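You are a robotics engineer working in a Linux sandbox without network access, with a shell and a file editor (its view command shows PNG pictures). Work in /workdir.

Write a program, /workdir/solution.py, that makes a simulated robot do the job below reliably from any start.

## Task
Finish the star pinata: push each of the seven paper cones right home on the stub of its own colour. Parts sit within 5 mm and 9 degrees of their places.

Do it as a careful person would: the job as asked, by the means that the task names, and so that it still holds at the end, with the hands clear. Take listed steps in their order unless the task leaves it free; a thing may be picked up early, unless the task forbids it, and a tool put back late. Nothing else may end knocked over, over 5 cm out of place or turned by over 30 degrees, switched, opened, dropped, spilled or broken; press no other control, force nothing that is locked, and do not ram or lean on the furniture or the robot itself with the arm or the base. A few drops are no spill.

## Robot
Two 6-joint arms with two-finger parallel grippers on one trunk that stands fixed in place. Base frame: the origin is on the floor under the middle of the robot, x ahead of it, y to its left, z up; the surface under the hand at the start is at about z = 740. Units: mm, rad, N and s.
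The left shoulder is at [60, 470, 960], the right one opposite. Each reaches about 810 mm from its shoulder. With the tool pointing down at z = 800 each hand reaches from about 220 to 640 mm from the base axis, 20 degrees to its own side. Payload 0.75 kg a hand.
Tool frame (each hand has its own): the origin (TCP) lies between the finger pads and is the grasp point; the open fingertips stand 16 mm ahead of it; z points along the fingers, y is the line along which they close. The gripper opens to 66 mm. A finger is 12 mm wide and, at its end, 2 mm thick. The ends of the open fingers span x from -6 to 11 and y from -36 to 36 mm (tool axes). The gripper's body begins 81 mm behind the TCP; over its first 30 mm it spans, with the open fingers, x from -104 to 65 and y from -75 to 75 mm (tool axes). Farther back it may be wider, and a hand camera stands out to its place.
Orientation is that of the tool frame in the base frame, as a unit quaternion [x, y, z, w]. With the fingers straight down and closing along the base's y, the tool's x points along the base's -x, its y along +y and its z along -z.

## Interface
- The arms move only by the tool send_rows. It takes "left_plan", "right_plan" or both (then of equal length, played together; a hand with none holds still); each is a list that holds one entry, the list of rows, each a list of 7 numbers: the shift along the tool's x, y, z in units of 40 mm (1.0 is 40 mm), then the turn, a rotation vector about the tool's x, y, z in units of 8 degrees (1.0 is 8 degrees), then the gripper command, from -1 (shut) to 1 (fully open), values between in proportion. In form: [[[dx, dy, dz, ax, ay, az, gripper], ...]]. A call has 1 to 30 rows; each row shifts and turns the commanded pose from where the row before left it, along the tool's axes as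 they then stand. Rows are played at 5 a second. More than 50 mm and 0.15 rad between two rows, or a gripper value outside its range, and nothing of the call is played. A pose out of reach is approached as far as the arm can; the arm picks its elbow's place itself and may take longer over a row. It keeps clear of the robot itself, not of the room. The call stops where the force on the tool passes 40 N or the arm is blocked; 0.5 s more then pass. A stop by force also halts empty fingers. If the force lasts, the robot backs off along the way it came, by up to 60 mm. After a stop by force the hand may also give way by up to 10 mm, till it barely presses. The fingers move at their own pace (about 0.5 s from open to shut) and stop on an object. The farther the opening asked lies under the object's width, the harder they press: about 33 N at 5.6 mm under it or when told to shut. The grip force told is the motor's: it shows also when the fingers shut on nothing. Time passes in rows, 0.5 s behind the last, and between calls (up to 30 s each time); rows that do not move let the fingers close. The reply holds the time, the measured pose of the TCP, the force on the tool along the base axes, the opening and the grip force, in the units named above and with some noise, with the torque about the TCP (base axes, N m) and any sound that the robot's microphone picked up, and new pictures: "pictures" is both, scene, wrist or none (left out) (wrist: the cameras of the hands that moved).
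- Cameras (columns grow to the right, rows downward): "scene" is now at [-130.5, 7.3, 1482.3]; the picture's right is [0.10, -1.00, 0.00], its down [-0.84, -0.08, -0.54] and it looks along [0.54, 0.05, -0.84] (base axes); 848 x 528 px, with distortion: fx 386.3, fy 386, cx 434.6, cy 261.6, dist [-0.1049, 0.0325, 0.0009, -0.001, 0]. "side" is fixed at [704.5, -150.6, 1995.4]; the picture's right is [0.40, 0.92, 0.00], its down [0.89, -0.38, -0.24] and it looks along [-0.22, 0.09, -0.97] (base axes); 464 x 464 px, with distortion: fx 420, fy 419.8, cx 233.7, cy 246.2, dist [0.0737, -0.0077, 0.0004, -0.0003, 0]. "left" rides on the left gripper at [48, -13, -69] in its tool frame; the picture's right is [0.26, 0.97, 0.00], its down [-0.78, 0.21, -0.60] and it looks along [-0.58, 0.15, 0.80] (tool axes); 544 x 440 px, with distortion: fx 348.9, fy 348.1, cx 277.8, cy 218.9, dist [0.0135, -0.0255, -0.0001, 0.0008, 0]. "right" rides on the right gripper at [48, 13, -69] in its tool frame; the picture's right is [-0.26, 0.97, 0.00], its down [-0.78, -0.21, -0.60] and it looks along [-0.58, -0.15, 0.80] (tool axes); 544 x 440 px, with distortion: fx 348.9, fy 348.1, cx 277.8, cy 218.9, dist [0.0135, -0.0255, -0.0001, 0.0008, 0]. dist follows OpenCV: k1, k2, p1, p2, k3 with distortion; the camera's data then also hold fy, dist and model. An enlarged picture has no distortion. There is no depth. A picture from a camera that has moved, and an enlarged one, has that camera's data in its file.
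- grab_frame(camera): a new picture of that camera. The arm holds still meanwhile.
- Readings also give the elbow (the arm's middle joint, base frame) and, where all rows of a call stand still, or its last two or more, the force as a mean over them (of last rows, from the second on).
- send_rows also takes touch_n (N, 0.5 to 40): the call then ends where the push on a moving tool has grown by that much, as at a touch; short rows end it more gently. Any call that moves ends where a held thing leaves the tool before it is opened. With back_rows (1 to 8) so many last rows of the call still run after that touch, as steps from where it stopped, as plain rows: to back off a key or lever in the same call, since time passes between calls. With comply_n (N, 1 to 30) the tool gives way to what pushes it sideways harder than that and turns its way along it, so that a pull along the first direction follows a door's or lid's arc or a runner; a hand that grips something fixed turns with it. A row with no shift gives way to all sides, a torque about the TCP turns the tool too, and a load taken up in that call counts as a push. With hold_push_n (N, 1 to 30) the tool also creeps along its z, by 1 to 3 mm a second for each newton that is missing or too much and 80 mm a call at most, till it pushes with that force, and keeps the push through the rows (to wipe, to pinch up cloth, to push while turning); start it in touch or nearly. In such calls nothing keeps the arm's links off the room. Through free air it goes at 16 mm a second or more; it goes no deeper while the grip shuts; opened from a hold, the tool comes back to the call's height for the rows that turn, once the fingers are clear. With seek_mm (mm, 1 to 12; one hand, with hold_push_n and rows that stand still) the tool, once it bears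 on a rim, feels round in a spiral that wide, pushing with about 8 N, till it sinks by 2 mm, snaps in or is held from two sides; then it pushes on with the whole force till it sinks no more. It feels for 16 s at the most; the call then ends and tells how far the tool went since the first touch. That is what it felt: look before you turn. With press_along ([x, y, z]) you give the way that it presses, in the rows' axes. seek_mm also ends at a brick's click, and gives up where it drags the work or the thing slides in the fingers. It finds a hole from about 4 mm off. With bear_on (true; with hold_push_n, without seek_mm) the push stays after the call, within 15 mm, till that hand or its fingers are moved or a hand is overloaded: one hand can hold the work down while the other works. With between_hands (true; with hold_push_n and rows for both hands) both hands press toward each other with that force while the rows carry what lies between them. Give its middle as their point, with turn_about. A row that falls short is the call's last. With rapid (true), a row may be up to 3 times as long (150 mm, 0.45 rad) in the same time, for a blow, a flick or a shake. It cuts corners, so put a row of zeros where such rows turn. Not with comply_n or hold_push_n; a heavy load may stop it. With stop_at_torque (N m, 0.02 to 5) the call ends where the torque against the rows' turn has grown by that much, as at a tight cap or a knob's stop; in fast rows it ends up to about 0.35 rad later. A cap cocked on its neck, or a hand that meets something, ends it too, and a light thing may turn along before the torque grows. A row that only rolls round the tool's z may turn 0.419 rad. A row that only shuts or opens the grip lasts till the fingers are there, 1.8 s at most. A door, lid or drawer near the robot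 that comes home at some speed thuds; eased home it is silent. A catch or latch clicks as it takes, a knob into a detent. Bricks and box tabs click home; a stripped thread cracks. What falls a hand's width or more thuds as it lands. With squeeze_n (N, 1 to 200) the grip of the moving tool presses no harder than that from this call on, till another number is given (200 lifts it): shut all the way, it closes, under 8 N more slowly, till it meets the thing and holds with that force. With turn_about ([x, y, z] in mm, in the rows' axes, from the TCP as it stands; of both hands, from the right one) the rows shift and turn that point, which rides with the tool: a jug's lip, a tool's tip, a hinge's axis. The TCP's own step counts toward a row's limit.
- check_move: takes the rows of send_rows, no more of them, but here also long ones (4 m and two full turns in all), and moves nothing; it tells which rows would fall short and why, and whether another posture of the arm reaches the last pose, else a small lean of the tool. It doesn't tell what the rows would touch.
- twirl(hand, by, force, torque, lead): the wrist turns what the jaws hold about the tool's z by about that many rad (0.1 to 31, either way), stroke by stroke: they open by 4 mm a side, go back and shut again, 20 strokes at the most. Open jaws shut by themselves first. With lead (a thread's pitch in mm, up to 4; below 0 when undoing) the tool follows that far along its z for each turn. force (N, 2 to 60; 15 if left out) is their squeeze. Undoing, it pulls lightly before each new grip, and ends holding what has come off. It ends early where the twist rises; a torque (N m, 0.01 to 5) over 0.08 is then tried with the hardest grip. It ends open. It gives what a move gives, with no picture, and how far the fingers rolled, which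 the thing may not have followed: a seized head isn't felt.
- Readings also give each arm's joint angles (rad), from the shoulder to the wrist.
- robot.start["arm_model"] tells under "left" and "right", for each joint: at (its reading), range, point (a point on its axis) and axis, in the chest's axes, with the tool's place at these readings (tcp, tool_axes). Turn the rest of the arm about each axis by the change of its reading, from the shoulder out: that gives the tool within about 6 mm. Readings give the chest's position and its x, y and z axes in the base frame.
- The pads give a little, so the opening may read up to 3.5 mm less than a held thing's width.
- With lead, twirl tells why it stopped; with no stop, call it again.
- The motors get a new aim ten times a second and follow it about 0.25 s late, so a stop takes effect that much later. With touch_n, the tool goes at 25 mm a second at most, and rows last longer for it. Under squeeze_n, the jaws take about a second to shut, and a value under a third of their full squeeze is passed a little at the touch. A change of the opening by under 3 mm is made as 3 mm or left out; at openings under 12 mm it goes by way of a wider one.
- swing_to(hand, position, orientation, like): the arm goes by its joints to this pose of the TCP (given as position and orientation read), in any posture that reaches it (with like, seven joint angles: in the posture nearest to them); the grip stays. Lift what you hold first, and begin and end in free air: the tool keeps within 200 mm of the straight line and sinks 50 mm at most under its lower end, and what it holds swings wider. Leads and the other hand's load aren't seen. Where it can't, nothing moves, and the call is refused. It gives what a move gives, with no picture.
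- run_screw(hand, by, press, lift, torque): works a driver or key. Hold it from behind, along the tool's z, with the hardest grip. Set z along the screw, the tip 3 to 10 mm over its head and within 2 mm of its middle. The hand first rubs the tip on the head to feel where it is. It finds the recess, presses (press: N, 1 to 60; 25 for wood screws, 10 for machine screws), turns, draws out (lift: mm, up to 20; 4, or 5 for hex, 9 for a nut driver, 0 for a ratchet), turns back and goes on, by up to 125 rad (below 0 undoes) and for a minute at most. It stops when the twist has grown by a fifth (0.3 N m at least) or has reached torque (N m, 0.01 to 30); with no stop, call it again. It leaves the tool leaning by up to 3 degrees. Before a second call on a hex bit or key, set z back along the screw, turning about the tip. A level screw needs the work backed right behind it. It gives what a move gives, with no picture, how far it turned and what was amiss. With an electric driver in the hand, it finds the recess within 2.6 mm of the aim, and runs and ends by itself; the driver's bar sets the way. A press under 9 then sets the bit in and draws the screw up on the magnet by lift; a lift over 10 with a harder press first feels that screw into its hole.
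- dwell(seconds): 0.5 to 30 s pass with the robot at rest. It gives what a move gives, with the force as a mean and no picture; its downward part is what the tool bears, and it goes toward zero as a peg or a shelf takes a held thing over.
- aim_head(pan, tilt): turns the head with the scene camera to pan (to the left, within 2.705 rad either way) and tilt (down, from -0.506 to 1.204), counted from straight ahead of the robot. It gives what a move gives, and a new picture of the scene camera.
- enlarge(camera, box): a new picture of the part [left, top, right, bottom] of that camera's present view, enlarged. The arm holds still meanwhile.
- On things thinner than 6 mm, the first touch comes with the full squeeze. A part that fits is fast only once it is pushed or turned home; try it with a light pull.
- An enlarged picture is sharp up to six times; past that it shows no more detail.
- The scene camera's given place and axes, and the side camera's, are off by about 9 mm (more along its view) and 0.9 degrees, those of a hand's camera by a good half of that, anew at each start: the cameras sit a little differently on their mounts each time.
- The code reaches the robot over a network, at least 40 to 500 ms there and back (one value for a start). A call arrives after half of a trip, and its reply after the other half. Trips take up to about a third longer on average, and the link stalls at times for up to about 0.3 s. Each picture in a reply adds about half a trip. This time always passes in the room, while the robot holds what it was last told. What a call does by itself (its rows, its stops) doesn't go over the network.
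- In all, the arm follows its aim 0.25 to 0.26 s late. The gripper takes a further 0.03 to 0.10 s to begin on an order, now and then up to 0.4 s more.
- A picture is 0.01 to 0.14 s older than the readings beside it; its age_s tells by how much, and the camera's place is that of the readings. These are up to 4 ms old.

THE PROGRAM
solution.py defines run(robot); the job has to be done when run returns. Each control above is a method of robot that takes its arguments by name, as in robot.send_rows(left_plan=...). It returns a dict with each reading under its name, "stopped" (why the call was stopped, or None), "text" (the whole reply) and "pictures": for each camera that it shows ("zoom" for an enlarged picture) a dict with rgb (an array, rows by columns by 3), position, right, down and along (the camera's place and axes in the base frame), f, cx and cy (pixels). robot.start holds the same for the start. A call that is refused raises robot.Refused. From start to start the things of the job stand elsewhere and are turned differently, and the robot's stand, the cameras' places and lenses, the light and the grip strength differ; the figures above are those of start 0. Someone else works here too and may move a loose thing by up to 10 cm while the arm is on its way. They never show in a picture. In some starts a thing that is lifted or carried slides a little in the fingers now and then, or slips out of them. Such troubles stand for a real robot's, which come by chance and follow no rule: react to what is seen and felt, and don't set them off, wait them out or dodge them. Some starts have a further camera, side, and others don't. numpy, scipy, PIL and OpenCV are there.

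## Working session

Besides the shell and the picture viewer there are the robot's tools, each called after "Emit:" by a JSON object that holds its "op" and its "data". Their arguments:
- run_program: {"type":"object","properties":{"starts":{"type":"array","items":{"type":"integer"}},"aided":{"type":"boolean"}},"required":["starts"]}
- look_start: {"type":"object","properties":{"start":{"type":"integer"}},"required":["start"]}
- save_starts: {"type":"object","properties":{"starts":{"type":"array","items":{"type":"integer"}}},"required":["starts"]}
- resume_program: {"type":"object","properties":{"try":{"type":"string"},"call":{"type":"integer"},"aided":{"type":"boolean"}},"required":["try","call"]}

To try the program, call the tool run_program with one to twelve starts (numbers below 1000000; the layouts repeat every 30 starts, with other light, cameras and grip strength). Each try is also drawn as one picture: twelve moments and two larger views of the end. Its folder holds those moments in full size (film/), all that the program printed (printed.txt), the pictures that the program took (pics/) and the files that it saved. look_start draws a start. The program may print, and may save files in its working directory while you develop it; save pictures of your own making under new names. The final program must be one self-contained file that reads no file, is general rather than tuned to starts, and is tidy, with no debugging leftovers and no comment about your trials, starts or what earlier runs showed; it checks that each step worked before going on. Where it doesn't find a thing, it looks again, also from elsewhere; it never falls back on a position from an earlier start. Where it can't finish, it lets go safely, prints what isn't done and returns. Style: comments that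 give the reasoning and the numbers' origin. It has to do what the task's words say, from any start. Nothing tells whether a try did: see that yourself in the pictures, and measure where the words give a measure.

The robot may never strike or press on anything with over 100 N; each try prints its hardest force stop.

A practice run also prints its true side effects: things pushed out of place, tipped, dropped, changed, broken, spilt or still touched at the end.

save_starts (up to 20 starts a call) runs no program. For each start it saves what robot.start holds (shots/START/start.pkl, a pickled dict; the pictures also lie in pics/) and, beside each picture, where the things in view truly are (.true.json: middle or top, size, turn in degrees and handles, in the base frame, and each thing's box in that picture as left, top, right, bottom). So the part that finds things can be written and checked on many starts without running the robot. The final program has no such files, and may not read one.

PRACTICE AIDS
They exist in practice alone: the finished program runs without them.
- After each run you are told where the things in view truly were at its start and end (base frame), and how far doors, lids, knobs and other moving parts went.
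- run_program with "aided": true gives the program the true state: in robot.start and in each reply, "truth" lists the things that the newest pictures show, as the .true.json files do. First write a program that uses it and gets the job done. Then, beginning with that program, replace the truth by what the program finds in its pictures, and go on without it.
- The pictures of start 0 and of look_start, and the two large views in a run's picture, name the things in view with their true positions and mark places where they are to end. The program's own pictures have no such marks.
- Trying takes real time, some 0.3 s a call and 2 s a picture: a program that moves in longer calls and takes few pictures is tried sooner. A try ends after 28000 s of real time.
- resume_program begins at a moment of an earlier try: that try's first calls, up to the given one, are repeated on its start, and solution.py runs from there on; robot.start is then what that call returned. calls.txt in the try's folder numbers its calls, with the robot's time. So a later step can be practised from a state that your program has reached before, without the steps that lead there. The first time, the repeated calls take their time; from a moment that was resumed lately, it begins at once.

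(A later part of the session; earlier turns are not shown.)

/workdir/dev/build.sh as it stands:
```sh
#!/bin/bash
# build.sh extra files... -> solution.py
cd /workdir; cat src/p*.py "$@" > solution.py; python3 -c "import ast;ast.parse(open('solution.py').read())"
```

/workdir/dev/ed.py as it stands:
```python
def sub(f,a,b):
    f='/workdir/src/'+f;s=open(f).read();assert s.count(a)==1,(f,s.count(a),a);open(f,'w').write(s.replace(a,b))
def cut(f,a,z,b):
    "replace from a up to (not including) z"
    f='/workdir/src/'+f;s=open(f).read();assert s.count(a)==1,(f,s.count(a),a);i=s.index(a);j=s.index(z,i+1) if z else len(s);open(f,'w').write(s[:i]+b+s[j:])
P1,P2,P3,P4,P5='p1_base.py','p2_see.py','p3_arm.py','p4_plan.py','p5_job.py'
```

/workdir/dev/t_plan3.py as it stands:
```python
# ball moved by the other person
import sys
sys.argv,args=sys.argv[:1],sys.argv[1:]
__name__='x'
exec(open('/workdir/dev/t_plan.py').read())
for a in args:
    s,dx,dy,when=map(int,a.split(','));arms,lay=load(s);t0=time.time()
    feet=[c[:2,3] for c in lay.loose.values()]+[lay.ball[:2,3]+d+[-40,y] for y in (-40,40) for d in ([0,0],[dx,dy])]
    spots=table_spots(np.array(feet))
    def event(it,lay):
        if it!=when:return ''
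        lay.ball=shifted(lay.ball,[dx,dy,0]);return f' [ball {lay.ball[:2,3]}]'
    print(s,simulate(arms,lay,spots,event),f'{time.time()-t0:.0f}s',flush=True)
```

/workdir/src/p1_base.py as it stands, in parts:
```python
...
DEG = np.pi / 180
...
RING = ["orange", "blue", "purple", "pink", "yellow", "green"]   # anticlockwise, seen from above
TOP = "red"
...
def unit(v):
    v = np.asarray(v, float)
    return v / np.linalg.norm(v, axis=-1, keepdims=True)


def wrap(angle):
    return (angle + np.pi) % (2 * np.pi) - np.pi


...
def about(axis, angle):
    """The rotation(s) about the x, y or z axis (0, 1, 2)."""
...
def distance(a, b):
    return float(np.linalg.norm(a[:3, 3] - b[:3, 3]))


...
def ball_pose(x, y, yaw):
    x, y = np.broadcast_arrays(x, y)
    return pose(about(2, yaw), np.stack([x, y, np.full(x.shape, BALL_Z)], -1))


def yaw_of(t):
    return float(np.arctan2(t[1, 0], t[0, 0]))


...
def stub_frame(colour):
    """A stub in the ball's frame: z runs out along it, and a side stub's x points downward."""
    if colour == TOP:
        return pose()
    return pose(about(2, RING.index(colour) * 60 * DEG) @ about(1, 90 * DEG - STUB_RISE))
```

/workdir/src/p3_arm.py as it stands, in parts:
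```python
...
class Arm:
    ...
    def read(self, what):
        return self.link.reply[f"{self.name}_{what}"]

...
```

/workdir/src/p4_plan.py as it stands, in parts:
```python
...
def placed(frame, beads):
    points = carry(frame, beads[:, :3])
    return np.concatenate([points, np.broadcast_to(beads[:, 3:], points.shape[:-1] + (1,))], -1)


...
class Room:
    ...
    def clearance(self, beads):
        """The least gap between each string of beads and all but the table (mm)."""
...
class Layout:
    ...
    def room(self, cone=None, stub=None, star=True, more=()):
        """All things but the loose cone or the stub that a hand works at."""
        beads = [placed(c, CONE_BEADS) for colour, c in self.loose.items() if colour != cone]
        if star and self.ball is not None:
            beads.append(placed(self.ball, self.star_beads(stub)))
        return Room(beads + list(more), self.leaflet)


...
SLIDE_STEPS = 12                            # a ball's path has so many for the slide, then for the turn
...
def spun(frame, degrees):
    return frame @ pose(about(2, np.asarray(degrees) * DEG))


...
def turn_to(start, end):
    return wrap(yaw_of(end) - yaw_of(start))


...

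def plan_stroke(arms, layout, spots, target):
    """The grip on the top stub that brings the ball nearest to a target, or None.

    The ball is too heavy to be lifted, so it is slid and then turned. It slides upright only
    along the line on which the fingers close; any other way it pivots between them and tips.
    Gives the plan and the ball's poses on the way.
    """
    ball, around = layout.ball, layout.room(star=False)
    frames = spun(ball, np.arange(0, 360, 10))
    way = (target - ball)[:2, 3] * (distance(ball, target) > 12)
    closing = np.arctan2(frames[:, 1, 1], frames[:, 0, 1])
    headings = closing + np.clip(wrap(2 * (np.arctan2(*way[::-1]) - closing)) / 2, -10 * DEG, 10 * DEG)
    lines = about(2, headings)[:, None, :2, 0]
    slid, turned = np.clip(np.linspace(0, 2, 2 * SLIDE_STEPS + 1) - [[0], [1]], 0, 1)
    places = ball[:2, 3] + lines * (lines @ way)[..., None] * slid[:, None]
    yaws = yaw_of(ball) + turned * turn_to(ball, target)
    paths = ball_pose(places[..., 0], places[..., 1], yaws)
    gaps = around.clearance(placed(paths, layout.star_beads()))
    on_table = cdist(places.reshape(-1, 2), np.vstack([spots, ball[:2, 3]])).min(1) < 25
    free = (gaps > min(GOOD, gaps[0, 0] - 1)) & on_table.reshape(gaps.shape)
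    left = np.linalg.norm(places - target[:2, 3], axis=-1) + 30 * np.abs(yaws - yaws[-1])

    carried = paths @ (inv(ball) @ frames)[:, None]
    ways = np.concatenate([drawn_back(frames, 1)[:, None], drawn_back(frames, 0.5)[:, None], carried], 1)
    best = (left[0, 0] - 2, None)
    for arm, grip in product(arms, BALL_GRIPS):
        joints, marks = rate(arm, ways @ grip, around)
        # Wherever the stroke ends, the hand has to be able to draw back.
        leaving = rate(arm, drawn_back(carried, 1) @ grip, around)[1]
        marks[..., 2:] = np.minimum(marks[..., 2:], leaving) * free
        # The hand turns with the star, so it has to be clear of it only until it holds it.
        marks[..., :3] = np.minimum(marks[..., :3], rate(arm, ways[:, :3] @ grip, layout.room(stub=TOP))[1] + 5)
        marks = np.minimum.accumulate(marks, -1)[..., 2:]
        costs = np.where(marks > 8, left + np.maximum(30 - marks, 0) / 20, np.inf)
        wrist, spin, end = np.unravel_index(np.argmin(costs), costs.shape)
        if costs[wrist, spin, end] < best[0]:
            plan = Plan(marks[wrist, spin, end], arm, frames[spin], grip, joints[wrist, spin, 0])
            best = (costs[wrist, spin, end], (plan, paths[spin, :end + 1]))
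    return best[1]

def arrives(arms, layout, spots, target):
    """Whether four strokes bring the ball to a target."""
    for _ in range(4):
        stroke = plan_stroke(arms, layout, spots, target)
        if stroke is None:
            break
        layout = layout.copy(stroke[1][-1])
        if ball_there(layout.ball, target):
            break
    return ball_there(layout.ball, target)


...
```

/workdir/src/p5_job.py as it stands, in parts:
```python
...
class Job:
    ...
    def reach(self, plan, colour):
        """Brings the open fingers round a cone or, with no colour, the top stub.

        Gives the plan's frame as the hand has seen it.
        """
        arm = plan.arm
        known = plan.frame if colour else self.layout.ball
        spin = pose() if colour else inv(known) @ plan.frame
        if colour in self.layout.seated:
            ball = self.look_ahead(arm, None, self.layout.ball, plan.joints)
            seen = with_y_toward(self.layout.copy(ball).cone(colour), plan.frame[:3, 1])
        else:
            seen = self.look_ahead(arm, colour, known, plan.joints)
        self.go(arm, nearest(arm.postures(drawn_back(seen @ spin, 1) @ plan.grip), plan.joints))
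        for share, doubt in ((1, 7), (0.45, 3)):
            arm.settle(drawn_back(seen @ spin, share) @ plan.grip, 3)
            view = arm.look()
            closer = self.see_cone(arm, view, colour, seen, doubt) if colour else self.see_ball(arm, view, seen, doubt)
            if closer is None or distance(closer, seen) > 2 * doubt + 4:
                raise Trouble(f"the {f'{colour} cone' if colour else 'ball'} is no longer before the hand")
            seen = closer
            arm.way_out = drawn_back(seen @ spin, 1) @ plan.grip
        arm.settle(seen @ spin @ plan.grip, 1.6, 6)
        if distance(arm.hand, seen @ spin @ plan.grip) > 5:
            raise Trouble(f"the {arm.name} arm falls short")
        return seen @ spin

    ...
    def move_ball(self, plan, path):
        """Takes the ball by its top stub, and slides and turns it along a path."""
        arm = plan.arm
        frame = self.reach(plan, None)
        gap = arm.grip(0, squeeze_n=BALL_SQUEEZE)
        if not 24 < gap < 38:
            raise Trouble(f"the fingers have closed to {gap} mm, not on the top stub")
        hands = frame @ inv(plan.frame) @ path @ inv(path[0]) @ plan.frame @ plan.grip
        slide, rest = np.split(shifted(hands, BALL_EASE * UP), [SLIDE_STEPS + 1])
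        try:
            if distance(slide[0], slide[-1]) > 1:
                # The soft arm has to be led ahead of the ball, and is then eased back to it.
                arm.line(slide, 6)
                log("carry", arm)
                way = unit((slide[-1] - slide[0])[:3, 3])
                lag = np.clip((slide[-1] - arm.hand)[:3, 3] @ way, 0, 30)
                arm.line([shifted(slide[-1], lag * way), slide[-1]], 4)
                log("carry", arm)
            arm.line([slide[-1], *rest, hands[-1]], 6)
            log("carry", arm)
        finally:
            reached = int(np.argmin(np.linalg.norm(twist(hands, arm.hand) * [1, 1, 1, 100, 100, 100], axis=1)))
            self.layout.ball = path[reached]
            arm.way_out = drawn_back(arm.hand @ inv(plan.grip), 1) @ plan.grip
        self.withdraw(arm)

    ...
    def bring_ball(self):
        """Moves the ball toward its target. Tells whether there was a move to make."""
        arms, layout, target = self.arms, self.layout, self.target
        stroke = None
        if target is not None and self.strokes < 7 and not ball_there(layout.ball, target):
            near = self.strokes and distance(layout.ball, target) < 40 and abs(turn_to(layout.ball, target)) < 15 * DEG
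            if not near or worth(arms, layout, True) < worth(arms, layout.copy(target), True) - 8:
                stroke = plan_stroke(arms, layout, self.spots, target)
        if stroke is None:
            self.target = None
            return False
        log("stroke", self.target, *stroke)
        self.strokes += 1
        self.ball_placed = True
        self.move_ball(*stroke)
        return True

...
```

```bash
cd /workdir; cat > /tmp/e.py <<'E'
exec(open('/workdir/dev/ed.py').read())
cut(P4,'def plan_stroke(','    gaps = around.clearance(placed(paths','''def plan_stroke(arms, layout, spots, target):
    """A move that brings the ball nearer to a target, as a plan and the ball's poses; or None."""
    ball, stubs = layout.ball, [TOP]
    # The top stub is in reach up to 750 mm from a shoulder, a side stub 85 mm farther.
    if min(distance(ball, arm.shoulder) for arm in arms) > 740:
        way = unit((target - ball)[:3, 3] + 1e-6)
        leads = {colour: (ball @ stub_frame(colour))[:3, 2] @ way for colour in RING if colour not in layout.seated}
        stubs += [colour for colour in sorted(leads, key=leads.get, reverse=True) if leads[colour] > 0.2]
    return next(filter(None, (stroke_by(stub, arms, layout, spots, target) for stub in stubs)), None)


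def stroke_by(stub, arms, layout, spots, target):
    """The best move of the ball with a hand on this stub, or None.

    The ball is too heavy to be lifted, so it is slid and then turned. By its top stub it slides
    upright only along the line on which the fingers close; any other way it pivots between them
    and tips. By a side stub it can only be drawn the way that stub points.
    """
    ball, around, on_top = layout.ball, layout.room(star=False), stub == TOP
    frames = spun(ball @ stub_frame(stub), np.arange(0, 360, 10) if on_top else np.arange(-60, 61, 15))
    way = (target - ball)[:2, 3] * (distance(ball, target) > 12)
    headings = np.arctan2(*frames[:, 1::-1, 1 if on_top else 2].T)
    headings += np.clip(wrap(2 * (np.arctan2(*way[::-1]) - headings)) / 2, -10 * DEG, 10 * DEG)
    lines = about(2, headings)[:, None, :2, 0]
    slid, turned = np.clip(np.linspace(0, 2, 2 * SLIDE_STEPS + 1) - [[0], [1]], 0, 1)
    places = ball[:2, 3] + lines * (lines @ way)[..., None] * slid[:, None]
    yaws = yaw_of(ball) + on_top * turned * turn_to(ball, target)
    paths = ball_pose(places[..., 0], places[..., 1], yaws)
''')
sub(P4,'layout.room(stub=TOP))[1] + 5','layout.room(stub=stub))[1] + 5')
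sub(P4,'''    """Whether four strokes bring the ball to a target."""
    for _ in range(4):''','''    """Whether five strokes bring the ball to a target."""
    for _ in range(5):''')
sub(P5,'"""Takes the ball by its top stub, and slides and turns it along a path."""','"""Takes the ball by a stub, and slides and turns it along a path."""')
sub(P5,'not on the top stub','not on the stub')
sub(P5,'with no colour, the top stub','with no colour, a stub')
sub(P5,'self.strokes < 7','self.strokes < 8')
E
python3 /tmp/e.py
export OMP_NUM_THREADS=1; python3 dev/t_plan3.py 0,92,-26,0 0,100,0,0 26,100,0,0 0,100,0,2 23,100,0,0 & python3 dev/t_plan3.py 17,70,0,0 17,70,70,0 17,100,0,0 17,0,100,0 17,90,40,0; wait
```

```text
0 ball [594.  38.] [ball [686.  12.]] | [410. -60.] -30 (rr) yeL22 grR23 orR25 piR25 puL25 | [410. -62.] 15 (l) blL19 reL28 10s
0 ball [594.  38.] [ball [694.  38.]] | [410. -60.] -30 (lrlr) yeL22 grR23 orR25 piR25 puL24 | [410. -60.] 15 (l) blL19 reL28 11s
17 ball [ 661. -105.] [ball [ 731. -105.]] | [590. -40.] -135 (rrrr) yeL25 grR22 orR25 blR25 | [591. -31.] 120 (rr) piR25* | [ 450. -120.] 120 (l) <purple 6 15 [650. 120.]> | [450. -40.] 45 (rl) puL15 reL29 23s
26 ball [548. -43.] [ball [648. -43.]] | [370. -80.] -60 (rr) yeL25 grR25 orR20 piR25 puL25 | [490. -60.] 105 (lr) blR19 reL28 12s
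0 ball [594.  38.] | [410. -60.] -30 (lr) yeL22 [ball [510. -60.]] grR23 piR25 puL25 | [510. -60.] 135 (rr) orR25 blL19 reL21 11s
17 ball [ 661. -105.] [ball [731. -35.]] | [590. -40.] -135 (rlr) yeL25 grR22 orR25 blR24 | [588. -39.] 120 (rr) piR25* | [588. -39.] -30 (rrr) <red 28 23 [450. 100.]> puL5 | [450. -80.] 0 (l) reL28 23s
23 ball [541. -51.] [ball [641. -51.]] | [430.   0.] -30 (rl) yeL29 grR23 orR17 piR25 puL23 | [530.  20.] 0 (l) blL19 reL30 9s
17 ball [ 661. -105.] [ball [ 761. -105.]] | [590. -40.] -135 (rrr) yeL29 grR22 orR25 blR25 | [590. -40.] 120 (rr) piR25* | [590. -40.] -30 (rrr) <red 28 29 [470. 100.]> puL5 | [450. -80.] -15 (l) reL27 22s
17 ball [ 661. -105.] [ball [661.  -5.]] | [590. -40.] -135 (lrr) yeL29 grR22 orR25 blR25 | [590. -40.] 120 (rr) piR25* | [590. -40.] -30 (rrr) <red 28 29 [470. 100.]> puL5 | [450. -80.] -15 (l) reL27 23s
17 ball [ 661. -105.] [ball [751. -65.]] | [590. -40.] -135 (rrr) yeL29 grR22 orR25 blR25 | [590. -40.] 120 (rr) piR25* | [590. -40.] -30 (rrr) <red 28 29 [470. 100.]> puL5 | [450. -80.] -15 (l) reL27 24s
```

```bash
cd /workdir
dev/build.sh dev/hook.py
```

```text
(no output)
```

Emit:
{"op": "run_program", "data": {"starts": [0,5,14,17,21,26,1,4,6,8,9,10], "aided": true}}

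```text
start 0: the program ran to its end; ended at 473 s after 252 calls; force stops 0; side effects: none; picture: runs/021_start0/film.png
truly, at the start (base frame, mm): pinata ball middle [594.0, 38.0, 849.0], turned -35.0 degrees; paper cone middle [387.0, -481.0, 801.0], turned 62.0 degrees; paper cone middle [355.0, 394.0, 801.0], turned 96.0 degrees; paper cone middle [383.0, -262.0, 801.0], turned -17.0 degrees; paper cone middle [495.0, -402.0, 801.0], turned -62.0 degrees; paper cone middle [355.0, 242.0, 801.0], turned -142.0 degrees; paper cone middle [419.0, 466.0, 801.0], turned 43.0 degrees; paper cone middle [365.0, 123.0, 801.0], turned 105.0 degrees
truly, at the end (base frame, mm): pinata ball middle [409.0, -56.0, 849.0], turned 150.0 degrees; paper cone middle [387.0, -481.0, 801.0], turned 62.0 degrees; paper cone middle [355.0, 394.0, 801.0], turned 96.0 degrees; paper cone middle [383.0, -262.0, 801.0], turned -17.0 degrees; paper cone middle [495.0, -402.0, 801.0], turned -62.0 degrees; paper cone middle [355.0, 242.0, 801.0], turned -142.0 degrees; paper cone middle [419.0, 466.0, 801.0], turned 43.0 degrees; paper cone middle [365.0, 123.0, 801.0], turned 105.0 degrees; steamer lid middle [495.0, 825.0, 766.0], turned -90.0 degrees
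low cone has moved.
c166 t309 ball 0.7968970380818053
c173 t309 SURVEY ball [404.4 -40.5] -29.4 loose ye(346,408) gr(383,-246) or(496,-385) pi(389,-465) pu(409,482) bl(348,257) re(359,138) seated  missing [] leaf [ 890. -314.]
    true ball [409. -56.] -30 
c174 t309 plan yellow left 16 [ 28.3  21.8 146.8  99.9 -48.9 -13.8]
c177 t328 see_cone yellow 0.95 [ -8.5 -12.7   4.2] [-2.7  0.2  0. ]
Trouble: the yellow cone has moved.
c181 t338 ball 0.7968970380818053
c188 t338 SURVEY ball [404.4 -40.5] -29.4 loose ye(346,408) gr(383,-246) or(496,-385) pi(389,-465) pu(409,482) bl(348,257) re(359,138) seated  missing [] leaf [ 890. -314.]
    true ball [409. -56.] -30 
c189 t338 plan yellow left 16 [ 28.3  21.7 146.9  99.9 -48.9 -13.7]
c192 t357 see_cone yellow 0.95 [ -8.6 -12.5   4.1] [-2.3  0.3  0. ]
Trouble: the yellow cone has moved.
c196 t367 ball 0.7940761636107193
c203 t367 SURVEY ball [404.4 -40.5] -29.4 loose ye(346,408) gr(383,-246) or(496,-385) pi(389,-465) pu(409,482) bl(348,257) re(359,138) seated  missing [] leaf [ 890. -314.]
    true ball [409. -56.] -30 
c204 t367 plan yellow left 16 [ 28.3  21.8 146.8  99.9 -48.9 -13.7]
c207 t385 see_cone yellow 0.94 [ -8.9 -12.9   4.2] [-2.7  0.3  0. ]
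Trouble: the yellow cone has moved.
c211 t395 ball 0.7968970380818053
c218 t395 SURVEY ball [404.4 -40.5] -29.4 loose ye(346,408) gr(383,-246) or(496,-385) pi(389,-465) pu(409,482) bl(348,257) re(359,138) seated  missing [] leaf [ 890. -314.]
    true ball [409. -56.] -30 
c219 t395 plan yellow left 16 [ 28.3  21.8 146.8  99.9 -48.9 -13.8]
c222 t414 see_cone yellow 0.93 [ -8.  -12.9   4.4] [-3.1  0.1  0. ]
Trouble: the yellow cone has moved.
c226 t423 ball 0.7954866008462623
c233 t423 SURVEY ball [404.5 -40.5] -29.4 loose ye(346,408) gr(383,-246) or(496,-385) pi(389,-465) pu(409,482) bl(348,257) re(359,138) seated  missing [] leaf [ 890. -314.]
    true ball [409. -56.] -30 
c234 t423 plan yellow left 16 [ 28.3  21.8 146.8  99.9 -48.9 -13.8]
c237 t443 see_cone yellow 0.93 [ -8.2 -12.8   4.1] [-2.6  0.3  0. ]
Trouble: the yellow cone has moved.
c241 t453 ball 0.7926657263751763
c248 t453 SURVEY ball [404.4 -40.5] -29.4 loose ye(346,408) gr(383,-246) or(496,-385) pi(389,-465) pu(409,482) bl(348,257) re(359,138) seated  missing [] leaf [ 890. -314.]
    true ball [409. -56.] -30 
c249 t453 plan yellow left 16 [ 28.3  21.8 146.8  99.9 -48.9 -13.8]
c252 t472 see_cone yellow 0.93 [ -8.  -12.9   3.8] [-2.8  0.2  0. ]
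ABORT ('the yellow cone has moved',)
real 655 calls 252

start 5: the program ran to its end; ended at 1264 s after 774 calls; force stops 0; side effects: pinata red is still touched; pinata red does not stay where it was left; picture: runs/021_start5/film.png
truly, at the start (base frame, mm): pinata ball middle [522.0, -178.0, 849.0], turned 140.0 degrees; paper cone middle [392.0, -587.0, 801.0], turned -144.0 degrees; paper cone middle [436.0, 200.0, 801.0], turned -90.0 degrees; paper cone middle [446.0, -489.0, 801.0], turned 35.0 degrees; paper cone middle [446.0, -375.0, 801.0], turned -7.0 degrees; paper cone middle [338.0, 6.0, 801.0], turned 76.0 degrees; paper cone middle [606.0, 118.0, 801.0], turned 65.0 degrees; paper cone middle [499.0, 55.0, 801.0], turned -113.0 degrees
truly, at the end (base frame, mm): pinata ball middle [370.0, -85.0, 850.0], turned 150.0 degrees; paper cone middle [262.0, -22.0, 903.0], turned 50.0 degrees; paper cone middle [262.0, -146.0, 905.0], turned 147.0 degrees; paper cone middle [369.0, -208.0, 906.0], turned -15.0 degrees; paper cone middle [476.0, -147.0, 906.0], turned -34.0 degrees; paper cone middle [477.0, -24.0, 905.0], turned 124.0 degrees; paper cone middle [371.0, 39.0, 904.0], turned 177.0 degrees; paper cone middle [364.0, -77.0, 1000.0], turned -103.0 degrees
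] leaf [ 851. -496.]
    true ball [370. -87.] -31 ye [3.9 1.5 2.1] 72 gr [3.9 1.1 2. ] 72 or [4.1 2.  2.6] 72 pi [4.  0.6 2.3] 72 pu [4.3 0.2 2.9] 72 bl [4.1 0.1 2.5] 72
c720 t1173 see_held red 0.97 [2.1 0.6 1.4] [ -1.3 -16.3  -0.2] gap 43.0
Trouble: the left arm has not come to the posture that was planned.
c732 t1198 ball 0.86
c733 t1198 SURVEY ball [371.2 -86.1] -30.5 loose re(529,201) seated ye[0.4 0.7 1.9][2.5 0.3] gr[-0.   0.4  2.2][4.7 1. ] or[0.1 0.1 2.9][4.7 0.5] pi[ 0.5 -0.6  2.6][2.2 1.3] pu[ 0.2 -0.5  1.6][ 4.1 -1.8] bl[ 0.  -0.2  2.4][ 4.1 -1.4] missing [] leaf [ 851. -496.]
    true ball [370. -87.] -31 ye [3.9 1.5 2.1] 72 gr [3.9 1.1 2. ] 72 or [4.1 2.  2.6] 72 pi [4.  0.6 2.3] 72 pu [4.3 0.2 2.9] 72 bl [4.1 0.1 2.5] 72
c734 t1198 plan red left 26 [-42.7  31.2 119.  -59.9 -26.1  32.4]
c736 t1208 see_cone red 0.98 [ 4.2 -0.4  2.1] [-0.1  0.  -0. ]
c741 t1214 see_cone red 1.00 [0.2 0.2 1.3] [-0.3 -0.8  0. ]
c743 t1216 see_cone red 0.99 [-0.   0.1  0. ] [ 0.1  0.4 -0. ]
c748 t1227 see_held red 0.99 [-0.3  0.8  0.6] [-0.1  0.2  0. ] gap 42.3
c751 t1236 see_held red 0.97 [-0.9  1.1 -0.2] [-0.6  2.1  0. ] gap 42.3
c751 t1236 see_ball 0.98 [ 0.5  0.4 -0.7] [ 0.  -0.3  0.2]
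c755 t1242 see_held red 0.98 [-1.1  1.  -0.2] [-0.6  2.3  0. ] gap 42.3
c755 t1242 see_ball 0.83 [-0.9 -0.8  2. ] [ 0.1 -0.1  0. ]
c757 t1244 see_held red 0.94 [-0.8  1.  -0.1] [-0.6  2.   0. ] gap 42.3
c757 t1244 see_ball 0.50 [ 0.5 -0.3 -0.6] [0.  0.1 0. ]
c763 t1251 see_held red 1.00 [-0.6  1.1 -0.1] [-0.6  2.   0. ] gap 42.3
c763 t1251 see_ball 0.40 [-0.3  0.7 -0.3] [-0.  -0.   0.2]
c763 t1251 push red [ 0.5  0.1 26.9] [ 0.1 -0.1] lag [ 0.2 -0.4  0.4] F [0.1, 2.3, -0.3] true [-4.1  1.  27.4] 2
c768 t1256 see_held red 1.00 [-0.6  0.9 -0.3] [-0.8 -4.7  0. ] gap 43.0
c768 t1256 see_ball 0.37 [ 0.4  0.9 -0.1] [-0.   0.   0.3]
c768 t1256 push red [ 1.3 -0.2 19.8] [-6.9  0.2] lag [-0.7 -0.3 -7.7] F [1.5, -3.3, 3.4] true [-9.3  3.8 19.4] 9
c770 t1259 see_held red 1.00 [-0.5  0.9 -0.3] [-0.8 -4.9 -0. ] gap 43.0
c770 t1259 see_ball 0.33 [ 0.5  1.  -0.1] [-0.   0.   0.3]
c770 t1259 push red [ 2.4 -1.3 17.9] [-7.1  0.2] lag [-0.8  0.3 -9.2] F [2.1, -4.6, 4.7] true [-8.4  4.3 16.4] 9
c774 t1263 see_held red 1.00 [-0.5  0.9 -0.3] [-0.8 -4.4 -0. ] gap 43.0
c774 t1263 see_ball 0.43 [0.3 0.5 0. ] [0.  0.1 0.3]
c774 t1263 push red [ 1.  -1.7 13.3] [-7.   0.3] lag [  0.3   0.3 -14.6] F [3.2, -7.3, 4.1] true [-9.2  3.9 12.4] 9
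ABORT ('the red cone has caught on its stub',)
real 1731 calls 774

start 14: the program ran to its end; ended at 931 s after 489 calls; force stops 0; side effects: none; picture: runs/021_start14/film.png
truly, at the start (base frame, mm): pinata ball middle [477.0, -239.0, 849.0], turned -108.0 degrees; paper cone middle [468.0, -542.0, 801.0], turned 165.0 degrees; paper cone middle [396.0, 187.0, 801.0], turned 8.0 degrees; paper cone middle [405.0, -448.0, 801.0], turned -142.0 degrees; paper cone middle [569.0, -442.0, 801.0], turned 180.0 degrees; paper cone middle [329.0, -1.0, 801.0], turned -71.0 degrees; paper cone middle [478.0, 124.0, 801.0], turned 45.0 degrees; paper cone middle [569.0, -56.0, 801.0], turned 90.0 degrees
truly, at the end (base frame, mm): pinata ball middle [443.0, 93.0, 849.0], turned -29.0 degrees; paper cone middle [550.0, 33.0, 905.0], turned 96.0 degrees; paper cone middle [549.0, 156.0, 904.0], turned 132.0 degrees; paper cone middle [443.0, 216.0, 904.0], turned -170.0 degrees; paper cone middle [336.0, 153.0, 904.0], turned 50.0 degrees; paper cone middle [338.0, 30.0, 905.0], turned -20.0 degrees; paper cone middle [445.0, -31.0, 904.0], turned -8.0 degrees; paper cone middle [569.0, -56.0, 801.0], turned 90.0 degrees; steamer lid middle [495.0, 675.0, 766.0], turned -90.0 degrees
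4, -3.8] 32.0 ([454.0, 98.0, 850.0], 17.0, 0)
c433 t818 carry lag [ 2.2 -3.  12.5] [-1.5 -1.3 -0.3] F [-9.1, 7.7, -11.7] 32.0 ([437.0, 88.0, 850.0], 16.0, 1)
c435 t825 carry lag [-3.9 -6.7 -0.3] [-0.7 -0.4 -1.1] F [0.0, 3.2, 11.9] 32.0 ([444.0, 92.0, 850.0], -29.0, 0)
c441 t834 ball 0.8115015974440895
      errors left 6 [-0.6  0.1  0.3  0.6  0.3  0.8] [-3.6 -0.2  0.1] [ 0.2 -0.3 -0.1]
c443 t834 SURVEY ball [433.7  88. ] 150.3 loose bl(319,-4) reL-6(548,-58) seated ye[-0.1 -0.5  2.8][3.8 1.1] gr[-0.2 -0.6  2.1][ 4.7 -1.8] or[ 0.2 -0.4  3.2][0.8 1. ] pi[0.  0.2 1.5][ 2.  -0.3] pu[-0.1  0.6  1.9][ 3.7 -0.1] missing [] leaf [ 820. -492.]
    true ball [443.  92.] 151 ye [4.2 0.3 2.8] 72 gr [ 4.3 -2.2  2.9] 72 or [ 3.  -1.5  2.5] 71 pi [2.7 0.3 1.6] 70 pu [ 3.9 -0.1  2. ] 72
c444 t834 plan blue right 20 [ 48.3  31.8 117.3 -61.6 -24.8  38.9]
c447 t849 see_cone blue 0.98 [-7.3  2.5  0.4] [ 0.5  0.9 -0. ]
c451 t856 see_cone blue 0.99 [ 1.6 -1.4 -0.3] [ 0.4 -0.3 -0. ]
c453 t858 see_cone blue 1.00 [ 0.4 -0.6  0. ] [-0.1 -0.1 -0. ]
c457 t869 see_held blue 0.92 [-1.2 -0.8  0.2] [ 0.   0.1 -0. ] gap 42.5
c459 t875 see_held blue 0.99 [-1.1 -0.7  0.3] [ 0.2 -0.  -0. ] gap 42.5
c459 t875 see_ball 0.92 [-7.8 -0.3 -1.9] [-0.1  2.1  2.1]
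c463 t886 see_held blue 0.88 [-1.1 -0.8  0.3] [ 0.2 -0.1 -0. ] gap 42.5
c463 t886 see_ball 0.73 [-1.7  1.5 -2.4] [ 0.  -0.2 -0.5]
c465 t889 see_held blue 0.82 [-1.1 -0.9  0.2] [0.1 0.1 0. ] gap 42.5
c465 t889 see_ball 0.49 [-0.   0.4 -0.5] [-0.   0.  -0.1]
c471 t897 see_held blue 0.84 [-1.2 -0.8  0.3] [ 0.1  0.1 -0. ] gap 42.5
c471 t897 see_ball 0.44 [ 0.6  0.1 -0.3] [-0.1  0.  -0.1]
c471 t897 push blue [ 0.1 -1.4 28.4] [-0.1  0.3] lag [ 0.8 -0.6 -1.2] F [-2.3, -1.4, 0.7] true [-2.1  0.9 27.1] 68
c480 t910 see_held blue 0.89 [-2.4 -0.6  0.3] [0.2 1.6 0. ] gap 43.2
c480 t910 see_ball 0.97 [-0.2 -0.1 -0.6] [ 0.  -0.1 -0. ]
c480 t910 push blue [-0.4 -0.7  0.8] [ 1.2 -0.3] lag [ 3.7  0.8 -1.2] F [-3.4, -4.3, 3.1] true [0.1 0.1 0.5] 68
c486 t926 ball 0.8833333333333333
c488 t926 SURVEY ball [433.9  88.1] 150.3 loose reL-6(548,-59) seated ye[-0.1 -0.5  2.6][3.9 0.9] gr[-0.2 -0.6  2.1][ 4.7 -2. ] or[ 0.2 -0.6  4.1][1.  1.4] pi[0.1 0.1 1.5][ 2.3 -0.2] pu[-0.   0.6  2. ][ 3.7 -0. ] bl[0.3 0.3 2.3][ 1.6 -0.7] missing [] leaf [ 820. -492.]
    true ball [443.  93.] 151 ye [ 4.  -0.6  2.3] 72 gr [ 3.9 -2.1  2. ] 72 or [ 3.8 -0.6  1.7] 72 pi [ 2.8 -0.6  2.1] 70 pu [ 4.3 -0.2  2.9] 72 bl [ 2.8 -0.1  1.9] 71
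Not done: the red cone(s).
real 1207 calls 489

start 17: the program ran to its end; ended at 1303 s after 858 calls; force stops 0; side effects: pinata purple is still touched; picture: runs/021_start17/film.png
truly, at the start (base frame, mm): pinata ball middle [661.0, -105.0, 849.0], turned 166.0 degrees; paper cone middle [396.0, -510.0, 801.0], turned -54.0 degrees; paper cone middle [405.0, 112.0, 801.0], turned 61.0 degrees; paper cone middle [438.0, -273.0, 801.0], turned 64.0 degrees; paper cone middle [517.0, -270.0, 801.0], turned -49.0 degrees; paper cone middle [426.0, -99.0, 801.0], turned 162.0 degrees; paper cone middle [646.0, 79.0, 801.0], turned -177.0 degrees; paper cone middle [507.0, 131.0, 801.0], turned -134.0 degrees
truly, at the end (base frame, mm): pinata ball middle [429.0, -109.0, 849.0], turned 126.0 degrees; paper cone middle [357.0, -10.0, 905.0], turned -152.0 degrees; paper cone middle [307.0, -124.0, 904.0], turned -108.0 degrees; paper cone middle [379.0, -221.0, 904.0], turned -111.0 degrees; paper cone middle [503.0, -208.0, 904.0], turned -72.0 degrees; paper cone middle [551.0, -96.0, 905.0], turned -139.0 degrees; paper cone middle [481.0, 15.0, 912.0], turned -158.0 degrees; paper cone middle [434.0, 72.0, 801.0], turned -84.0 degrees
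 3.  12.3] [ 1.5 -1.1 -0.2] F [-9.0, -7.2, -14.3] 32.8 ([431.0, -113.0, 850.0], -92.0, 0)
c812 t1233 carry lag [ 5.3 -2.5 -2.4] [ 0.1 -0.7 -0.7] F [-1.1, 0.4, 11.5] 32.5 ([429.0, -109.0, 850.0], 126.0, 0)
c819 t1245 ball 0.8896103896103896
c821 t1245 SURVEY ball [ 424.2 -104.4] -53.1 loose pu(641,86) re(428,76) seated ye[0.1 0.5 2.5][2.4 0.6] gr[-0.2  0.9  1.7][ 4.4 -0.2] or[-0.   0.4  2.7][4.6 1.2] pi[ 0.5 -0.9  3.3][-0.   1.9] bl[ 0.  -0.   1.7][2.5 0. ] missing [] leaf [ 874. -458.]
    true ball [ 429. -109.] -54 ye [4.2 2.1 2.8] 72 gr [4.1 0.3 2.5] 72 or [4.1 1.7 2.5] 72 pi [2.7 0.1 1.8] 71 bl [2.5 0.3 1.2] 70
c822 t1245 plan purple left 12 [-39.4  51.4  74.7  59.4  16.9 -71.7]
c824 t1253 see_cone purple 0.89 [ 2.5 -0.5  2.9] [-0.3 -0.8  0. ]
c827 t1257 see_cone purple 0.85 [-0.2 -2.   1. ] [-0.4  0.2 -0. ]
c829 t1260 see_cone purple 0.81 [ 1.1 -0.3  0.4] [-0.   0.1 -0. ]
c834 t1270 see_held purple 0.71 [0.4 1.  0.7] [ 0.5 -0.3  0. ] gap 42.6
c836 t1274 see_held purple 0.70 [-0.1  1.7  0.5] [0.5 0.3 0. ] gap 42.6
c836 t1274 see_ball 0.78 [ 1.7  0.5 -1.2] [-2.1 -1.7  0.3]
      errors left 6 [ 0.6 -0.9  0.8 -2.6 -0.9  2.3] [-7.3  5.3  0.2] [ 0.4 -0.4  0.1]
c840 t1284 see_held purple 0.61 [ 1.3  0.6 -0.8] [0.6 3.3 0. ] gap 42.6
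c840 t1284 see_ball 1.00 [ 0.6 -0.2  2.1] [ 0.2 -0.1 -0.2]
c842 t1286 see_held purple 0.65 [0.4 1.  0.6] [ 0.5 -0.2 -0. ] gap 42.6
c842 t1286 see_ball 0.64 [-0.2  0.1  0. ] [ 0.1 -0.  -0.1]
c848 t1292 see_held purple 0.45 [ 2.8  0.3 -1.7] [-0.7  5.6  0. ] gap 42.6
c848 t1292 see_ball 0.71 [ 0.1  0.3 -0.5] [-0.  -0.1 -0.2]
c848 t1292 push purple [ 4.5  0.8 24.9] [5.9 1.3] lag [-1.1 -1.2  2.8] F [4.9, -5.1, -1.7] true [ 3.6  1.9 27.9] 69
c852 t1296 see_held purple 0.43 [ 4. -0. -2.] [-1.2  6.2  0.1] gap 42.6
c852 t1296 see_ball 0.73 [-0.3 -0.1 -0.5] [-0.  -0.1 -0.1]
c852 t1296 push purple [ 3.6 -1.  19.9] [5.9 2. ] lag [-3.5 -6.2 -1.5] F [-4.0, 6.1, -0.4] true [ 0.6  1.7 23.3] 69
c856 t1301 see_held purple 0.49 [ 3.4 -0.4 -2.7] [-1.3  7.8  0.1] gap 43.4
c856 t1301 see_ball 0.63 [-0.1  0.1 -0.1] [0. 0. 0.]
c856 t1301 push purple [ 2.9 -1.1 12.4] [7.7 2.5] lag [-5.9 -9.7 -2.2] F [5.0, -2.2, 0.0] true [ 0.8  2.9 15.6] 69
c858 t1303 see_held purple 0.44 [ 6.8 -0.9 -3. ] [-4.1  7.3  0.3] gap 43.4
c858 t1303 see_ball 0.65 [-0.2 -0.2 -0.1] [ 0.  0. -0.]
c858 t1303 push purple [ 6.3 -1.7 12.2] [7.2 5.3] lag [ -7.2 -11.9  -3.5] F [1.2, 1.9, -1.0] true [ 0.8  2.9 15.6] 69
ABORT ('the purple cone has caught on its stub',)
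real 1862 calls 858

start 21: the program ran to its end; ended at 880 s after 603 calls; force stops 0; side effects: pinata red is still touched; picture: runs/021_start21/film.png
truly, at the start (base frame, mm): pinata ball middle [328.0, -30.0, 849.0], turned 28.0 degrees; paper cone middle [339.0, -342.0, 801.0], turned -23.0 degrees; paper cone middle [511.0, 342.0, 801.0], turned -80.0 degrees; paper cone middle [346.0, -256.0, 801.0], turned -148.0 degrees; paper cone middle [419.0, -350.0, 801.0], turned -15.0 degrees; paper cone middle [342.0, 158.0, 801.0], turned 171.0 degrees; paper cone middle [605.0, 225.0, 801.0], turned -167.0 degrees; paper cone middle [455.0, 172.0, 801.0], turned -140.0 degrees
truly, at the end (base frame, mm): pinata ball middle [322.0, -31.0, 849.0], turned 164.0 degrees; paper cone middle [204.0, 4.0, 905.0], turned 50.0 degrees; paper cone middle [233.0, -116.0, 904.0], turned -96.0 degrees; paper cone middle [352.0, -150.0, 905.0], turned 31.0 degrees; paper cone middle [440.0, -66.0, 904.0], turned -104.0 degrees; paper cone middle [410.0, 53.0, 906.0], turned -71.0 degrees; paper cone middle [292.0, 87.0, 905.0], turned -28.0 degrees; paper cone middle [320.0, -29.0, 1031.0], turned -126.0 degrees; pinata leaflet middle [644.0, -394.0, 873.0], turned -78.0 degrees
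2] pu[ 0.4 -0.3  0.8][ 1.8 -0.5] bl[ 0.2 -0.   0.9][ 2.2 -1.5] missing [] leaf [ 669. -387.]
    true ball [322. -31.] -16 ye [ 3.9 -0.7  2.1] 72 gr [2.9 0.3 2.1] 71 or [ 3.9 -1.1  2.1] 72 pi [ 3.  -1.1  2.4] 71 pu [2.5 0.6 1.2] 69 bl [ 1.5 -0.7  1.5] 69
c572 t832 see_held red 0.99 [0.3 1.1 0.5] [-0.1  0.  -0. ] gap 42.2
c572 t832 see_ball 0.99 [ 0.6 -1.3 -0.5] [-0.3 -0.8 -0. ]
      errors left 9 [-1.   0.5 -0.4  2.4 -0.1 -3.8] [-14.4   1.    2.9] [ 0.7 -0.4 -0.1]
c576 t837 see_held red 0.90 [0.3 1.  0.6] [-0.1 -0.2  0. ] gap 42.2
c576 t837 see_ball 0.67 [0.7 0.4 0.3] [-0.1  0.1 -0. ]
c578 t839 see_held red 0.88 [0.3 1.  0.6] [-0.1 -0.1 -0. ] gap 42.2
c578 t839 see_ball 0.00 [0. 0. 0.] [0. 0. 0.]
Trouble: the red stub is not before the cone.
c582 t846 ball 0.8664122137404581
c582 t846 SURVEY ball [305.9 -29.9] -16.0 loose  seated ye[0.4 0.8 1.5][ 4.3 -0.4] gr[0.1 0.3 1.7][4.1 0.5] or[ 0.2 -0.2  2.7][ 4.  -0.8] pi[ 0.4 -0.3  2.5][ 1.6 -0.2] pu[ 0.4 -0.3  0.8][ 1.8 -0.5] bl[ 0.1 -0.   0.9][ 2.2 -1.5] missing [] leaf [ 669. -387.]
    true ball [322. -31.] -16 ye [ 3.9 -0.7  2.1] 72 gr [2.9 0.3 2.1] 71 or [ 3.9 -1.1  2.1] 72 pi [ 3.  -1.1  2.4] 71 pu [2.5 0.6 1.2] 69 bl [ 1.5 -0.7  1.5] 69
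c585 t853 see_held red 0.98 [0.2 1.1 0.6] [-0.1  0.1 -0. ] gap 42.2
c585 t853 see_ball 0.99 [ 1.2 -1.1 -0.8] [-0.2 -0.8 -0.2]
c588 t857 see_held red 0.90 [0.4 1.1 0.6] [ 0.  -0.2  0. ] gap 42.2
c588 t857 see_ball 0.63 [0.7 0.5 0.3] [-0.1  0.1 -0. ]
c590 t859 see_held red 0.84 [0.3 1.  0.6] [-0.1 -0.1 -0. ] gap 42.2
c590 t859 see_ball 0.00 [0. 0. 0.] [0. 0. 0.]
Trouble: the red stub is not before the cone.
c594 t866 ball 0.8587786259541985
c594 t866 SURVEY ball [305.9 -30. ] -16.0 loose  seated ye[0.4 0.8 1.5][ 4.4 -0.4] gr[0.1 0.3 1.7][4.1 0.5] or[ 0.2 -0.2  2.6][ 3.9 -0.8] pi[ 0.4 -0.3  2.5][ 1.7 -0.2] pu[ 0.4 -0.3  0.7][ 1.9 -0.5] bl[ 0.2 -0.   0.9][ 2.2 -1.5] missing [] leaf [ 669. -387.]
    true ball [322. -31.] -16 ye [ 3.9 -0.7  2.1] 72 gr [2.9 0.3 2.1] 71 or [ 3.9 -1.1  2.1] 72 pi [ 3.  -1.1  2.4] 71 pu [2.5 0.6 1.2] 69 bl [ 1.5 -0.7  1.5] 69
c597 t874 see_held red 0.99 [0.2 1.1 0.6] [-0.1  0.  -0. ] gap 42.2
c597 t874 see_ball 0.99 [ 1.2 -0.7 -0.7] [-0.2 -0.7 -0.1]
c601 t878 see_held red 0.90 [0.3 1.1 0.6] [-0.  -0.1  0. ] gap 42.2
c601 t878 see_ball 0.67 [0.5 0.3 0.3] [-0.1  0.1 -0. ]
c603 t880 see_held red 0.86 [0.1 1.  0.6] [-0.1 -0.  -0. ] gap 42.2
c603 t880 see_ball 0.00 [0. 0. 0.] [0. 0. 0.]
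ABORT ('the red stub is not before the cone',)
real 1294 calls 603

start 26: the program ran to its end; ended at 958 s after 589 calls; force stops 0; side effects: pinata red is still touched; pinata red does not stay where it was left; picture: runs/021_start26/film.png
truly, at the start (base frame, mm): pinata ball middle [548.0, -43.0, 849.0], turned -32.0 degrees; paper cone middle [435.0, -507.0, 801.0], turned -92.0 degrees; paper cone middle [278.0, 268.0, 801.0], turned -13.0 degrees; paper cone middle [396.0, -415.0, 801.0], turned -109.0 degrees; paper cone middle [616.0, -231.0, 801.0], turned -9.0 degrees; paper cone middle [290.0, 93.0, 801.0], turned 98.0 degrees; paper cone middle [559.0, 296.0, 801.0], turned -37.0 degrees; paper cone middle [360.0, 183.0, 801.0], turned 113.0 degrees; pinata leaflet middle [672.0, -503.0, 873.0], turned -89.0 degrees
truly, at the end (base frame, mm): pinata ball middle [375.0, -2.0, 849.0], turned 13.0 degrees; paper cone middle [495.0, 25.0, 904.0], turned -107.0 degrees; paper cone middle [411.0, 115.0, 905.0], turned -164.0 degrees; paper cone middle [292.0, 87.0, 905.0], turned 21.0 degrees; paper cone middle [257.0, -29.0, 906.0], turned 165.0 degrees; paper cone middle [339.0, -118.0, 906.0], turned -19.0 degrees; paper cone middle [459.0, -92.0, 904.0], turned -132.0 degrees; paper cone middle [373.0, 2.0, 1034.0], turned 113.0 degrees; pinata leaflet middle [672.0, -503.0, 873.0], turned -89.0 degrees
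 -0.5  1.4][1.5 0.3] or[0.5 0.1 2.9][-1.3 -0.2] pi[ 0.1 -0.1  2.2][ 3.3 -0.3] pu[0.  0.2 2. ][4.  0.2] bl[0.5 0.  0.8][1.2 0.5] missing [] leaf [ 712. -505.]
    true ball [375.  -2.] -167 ye [ 2.7 -0.2  1.8] 71 gr [2.5 0.  1.2] 70 or [ 1.3 -0.2  0.9] 68 pi [ 3.9 -0.7  2. ] 71 pu [3.9 0.1 2.1] 71 bl [ 1.5 -0.5  1.3] 69
c560 t911 see_held red 0.89 [-1.5  1.2 -0.9] [-1.   2.5  0. ] gap 42.2
c560 t911 see_ball 0.98 [-0.   0.6 -0.1] [-0.2 -0.1  0.1]
c563 t915 see_held red 0.96 [-1.3  1.4 -1. ] [-0.9  2.4  0. ] gap 42.2
c563 t915 see_ball 0.57 [-0.3 -0.6  0.4] [ 0. -0.  0.]
c565 t918 see_held red 0.90 [-1.2  1.5 -1. ] [-0.9  2.4  0. ] gap 42.2
c565 t918 see_ball 0.00 [0. 0. 0.] [0. 0. 0.]
Trouble: the red stub is not before the cone.
c569 t924 ball 0.8774703557312253
c569 t924 SURVEY ball [369.2  -5.4] -166.8 loose  seated ye[-0.1 -0.6  1.5][ 3.7 -0.2] gr[ 0.7 -0.5  1.2][1.6 0.2] or[0.5 0.1 3. ][-1.3 -0.3] pi[ 0.1 -0.1  2.2][ 3.3 -0.4] pu[0.1 0.2 2. ][4.  0.2] bl[ 0.6 -0.   0.8][1.2 0.4] missing [] leaf [ 712. -505.]
    true ball [375.  -2.] -167 ye [ 2.7 -0.2  1.8] 71 gr [2.5 0.  1.2] 70 or [ 1.3 -0.2  0.9] 68 pi [ 3.9 -0.7  2. ] 71 pu [3.9 0.1 2.1] 71 bl [ 1.5 -0.5  1.3] 69
c572 t931 see_held red 0.92 [-1.7  1.1 -0.9] [-1.1  2.6  0. ] gap 42.2
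c572 t931 see_ball 0.98 [-0.3  0.4  0.5] [-0.1 -0.1 -0. ]
c575 t936 see_held red 0.96 [-1.3  1.5 -0.9] [-0.9  2.5  0. ] gap 42.2
c575 t936 see_ball 0.50 [-0.1  0.  -0.1] [ 0.  0. -0.]
c577 t938 see_held red 0.90 [-1.2  1.5 -1. ] [-0.9  2.6  0. ] gap 42.2
c577 t938 see_ball 0.00 [0. 0. 0.] [0. 0. 0.]
Trouble: the red stub is not before the cone.
c581 t945 ball 0.8849206349206349
c581 t945 SURVEY ball [369.2  -5.4] -166.8 loose  seated ye[-0.1 -0.6  1.4][ 3.6 -0.2] gr[ 0.6 -0.5  1.3][1.6 0.2] or[0.5 0.  2.9][-1.3 -0.3] pi[ 0.1 -0.2  2.2][ 3.3 -0.4] pu[0.1 0.1 2. ][4.  0.1] bl[ 0.6 -0.   0.8][1.3 0.4] missing [] leaf [ 712. -505.]
    true ball [375.  -2.] -167 ye [ 2.7 -0.2  1.8] 71 gr [2.5 0.  1.2] 70 or [ 1.3 -0.2  0.9] 68 pi [ 3.9 -0.7  2. ] 71 pu [3.9 0.1 2.1] 71 bl [ 1.5 -0.5  1.3] 69
c584 t951 see_held red 0.88 [-3.9  1.3 -0.6] [-0.8  6.3 -0. ] gap 42.0
c584 t951 see_ball 0.98 [-0.3  0.2  0.1] [-0.3 -0.1 -0.2]
c587 t956 see_held red 0.95 [-3.6  1.5 -0.6] [-0.7  6.3  0. ] gap 42.0
c587 t956 see_ball 0.43 [-0.2 -0.1  0.3] [ 0. -0.  0.]
c589 t958 see_held red 0.92 [-3.3  1.6 -0.6] [-0.7  6.   0. ] gap 42.0
c589 t958 see_ball 0.00 [0. 0. 0.] [0. 0. 0.]
ABORT ('the red stub is not before the cone',)
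real 1357 calls 589

start 1: the program ran to its end; ended at 933 s after 593 calls; force stops 0; side effects: none; picture: runs/021_start1/film.png
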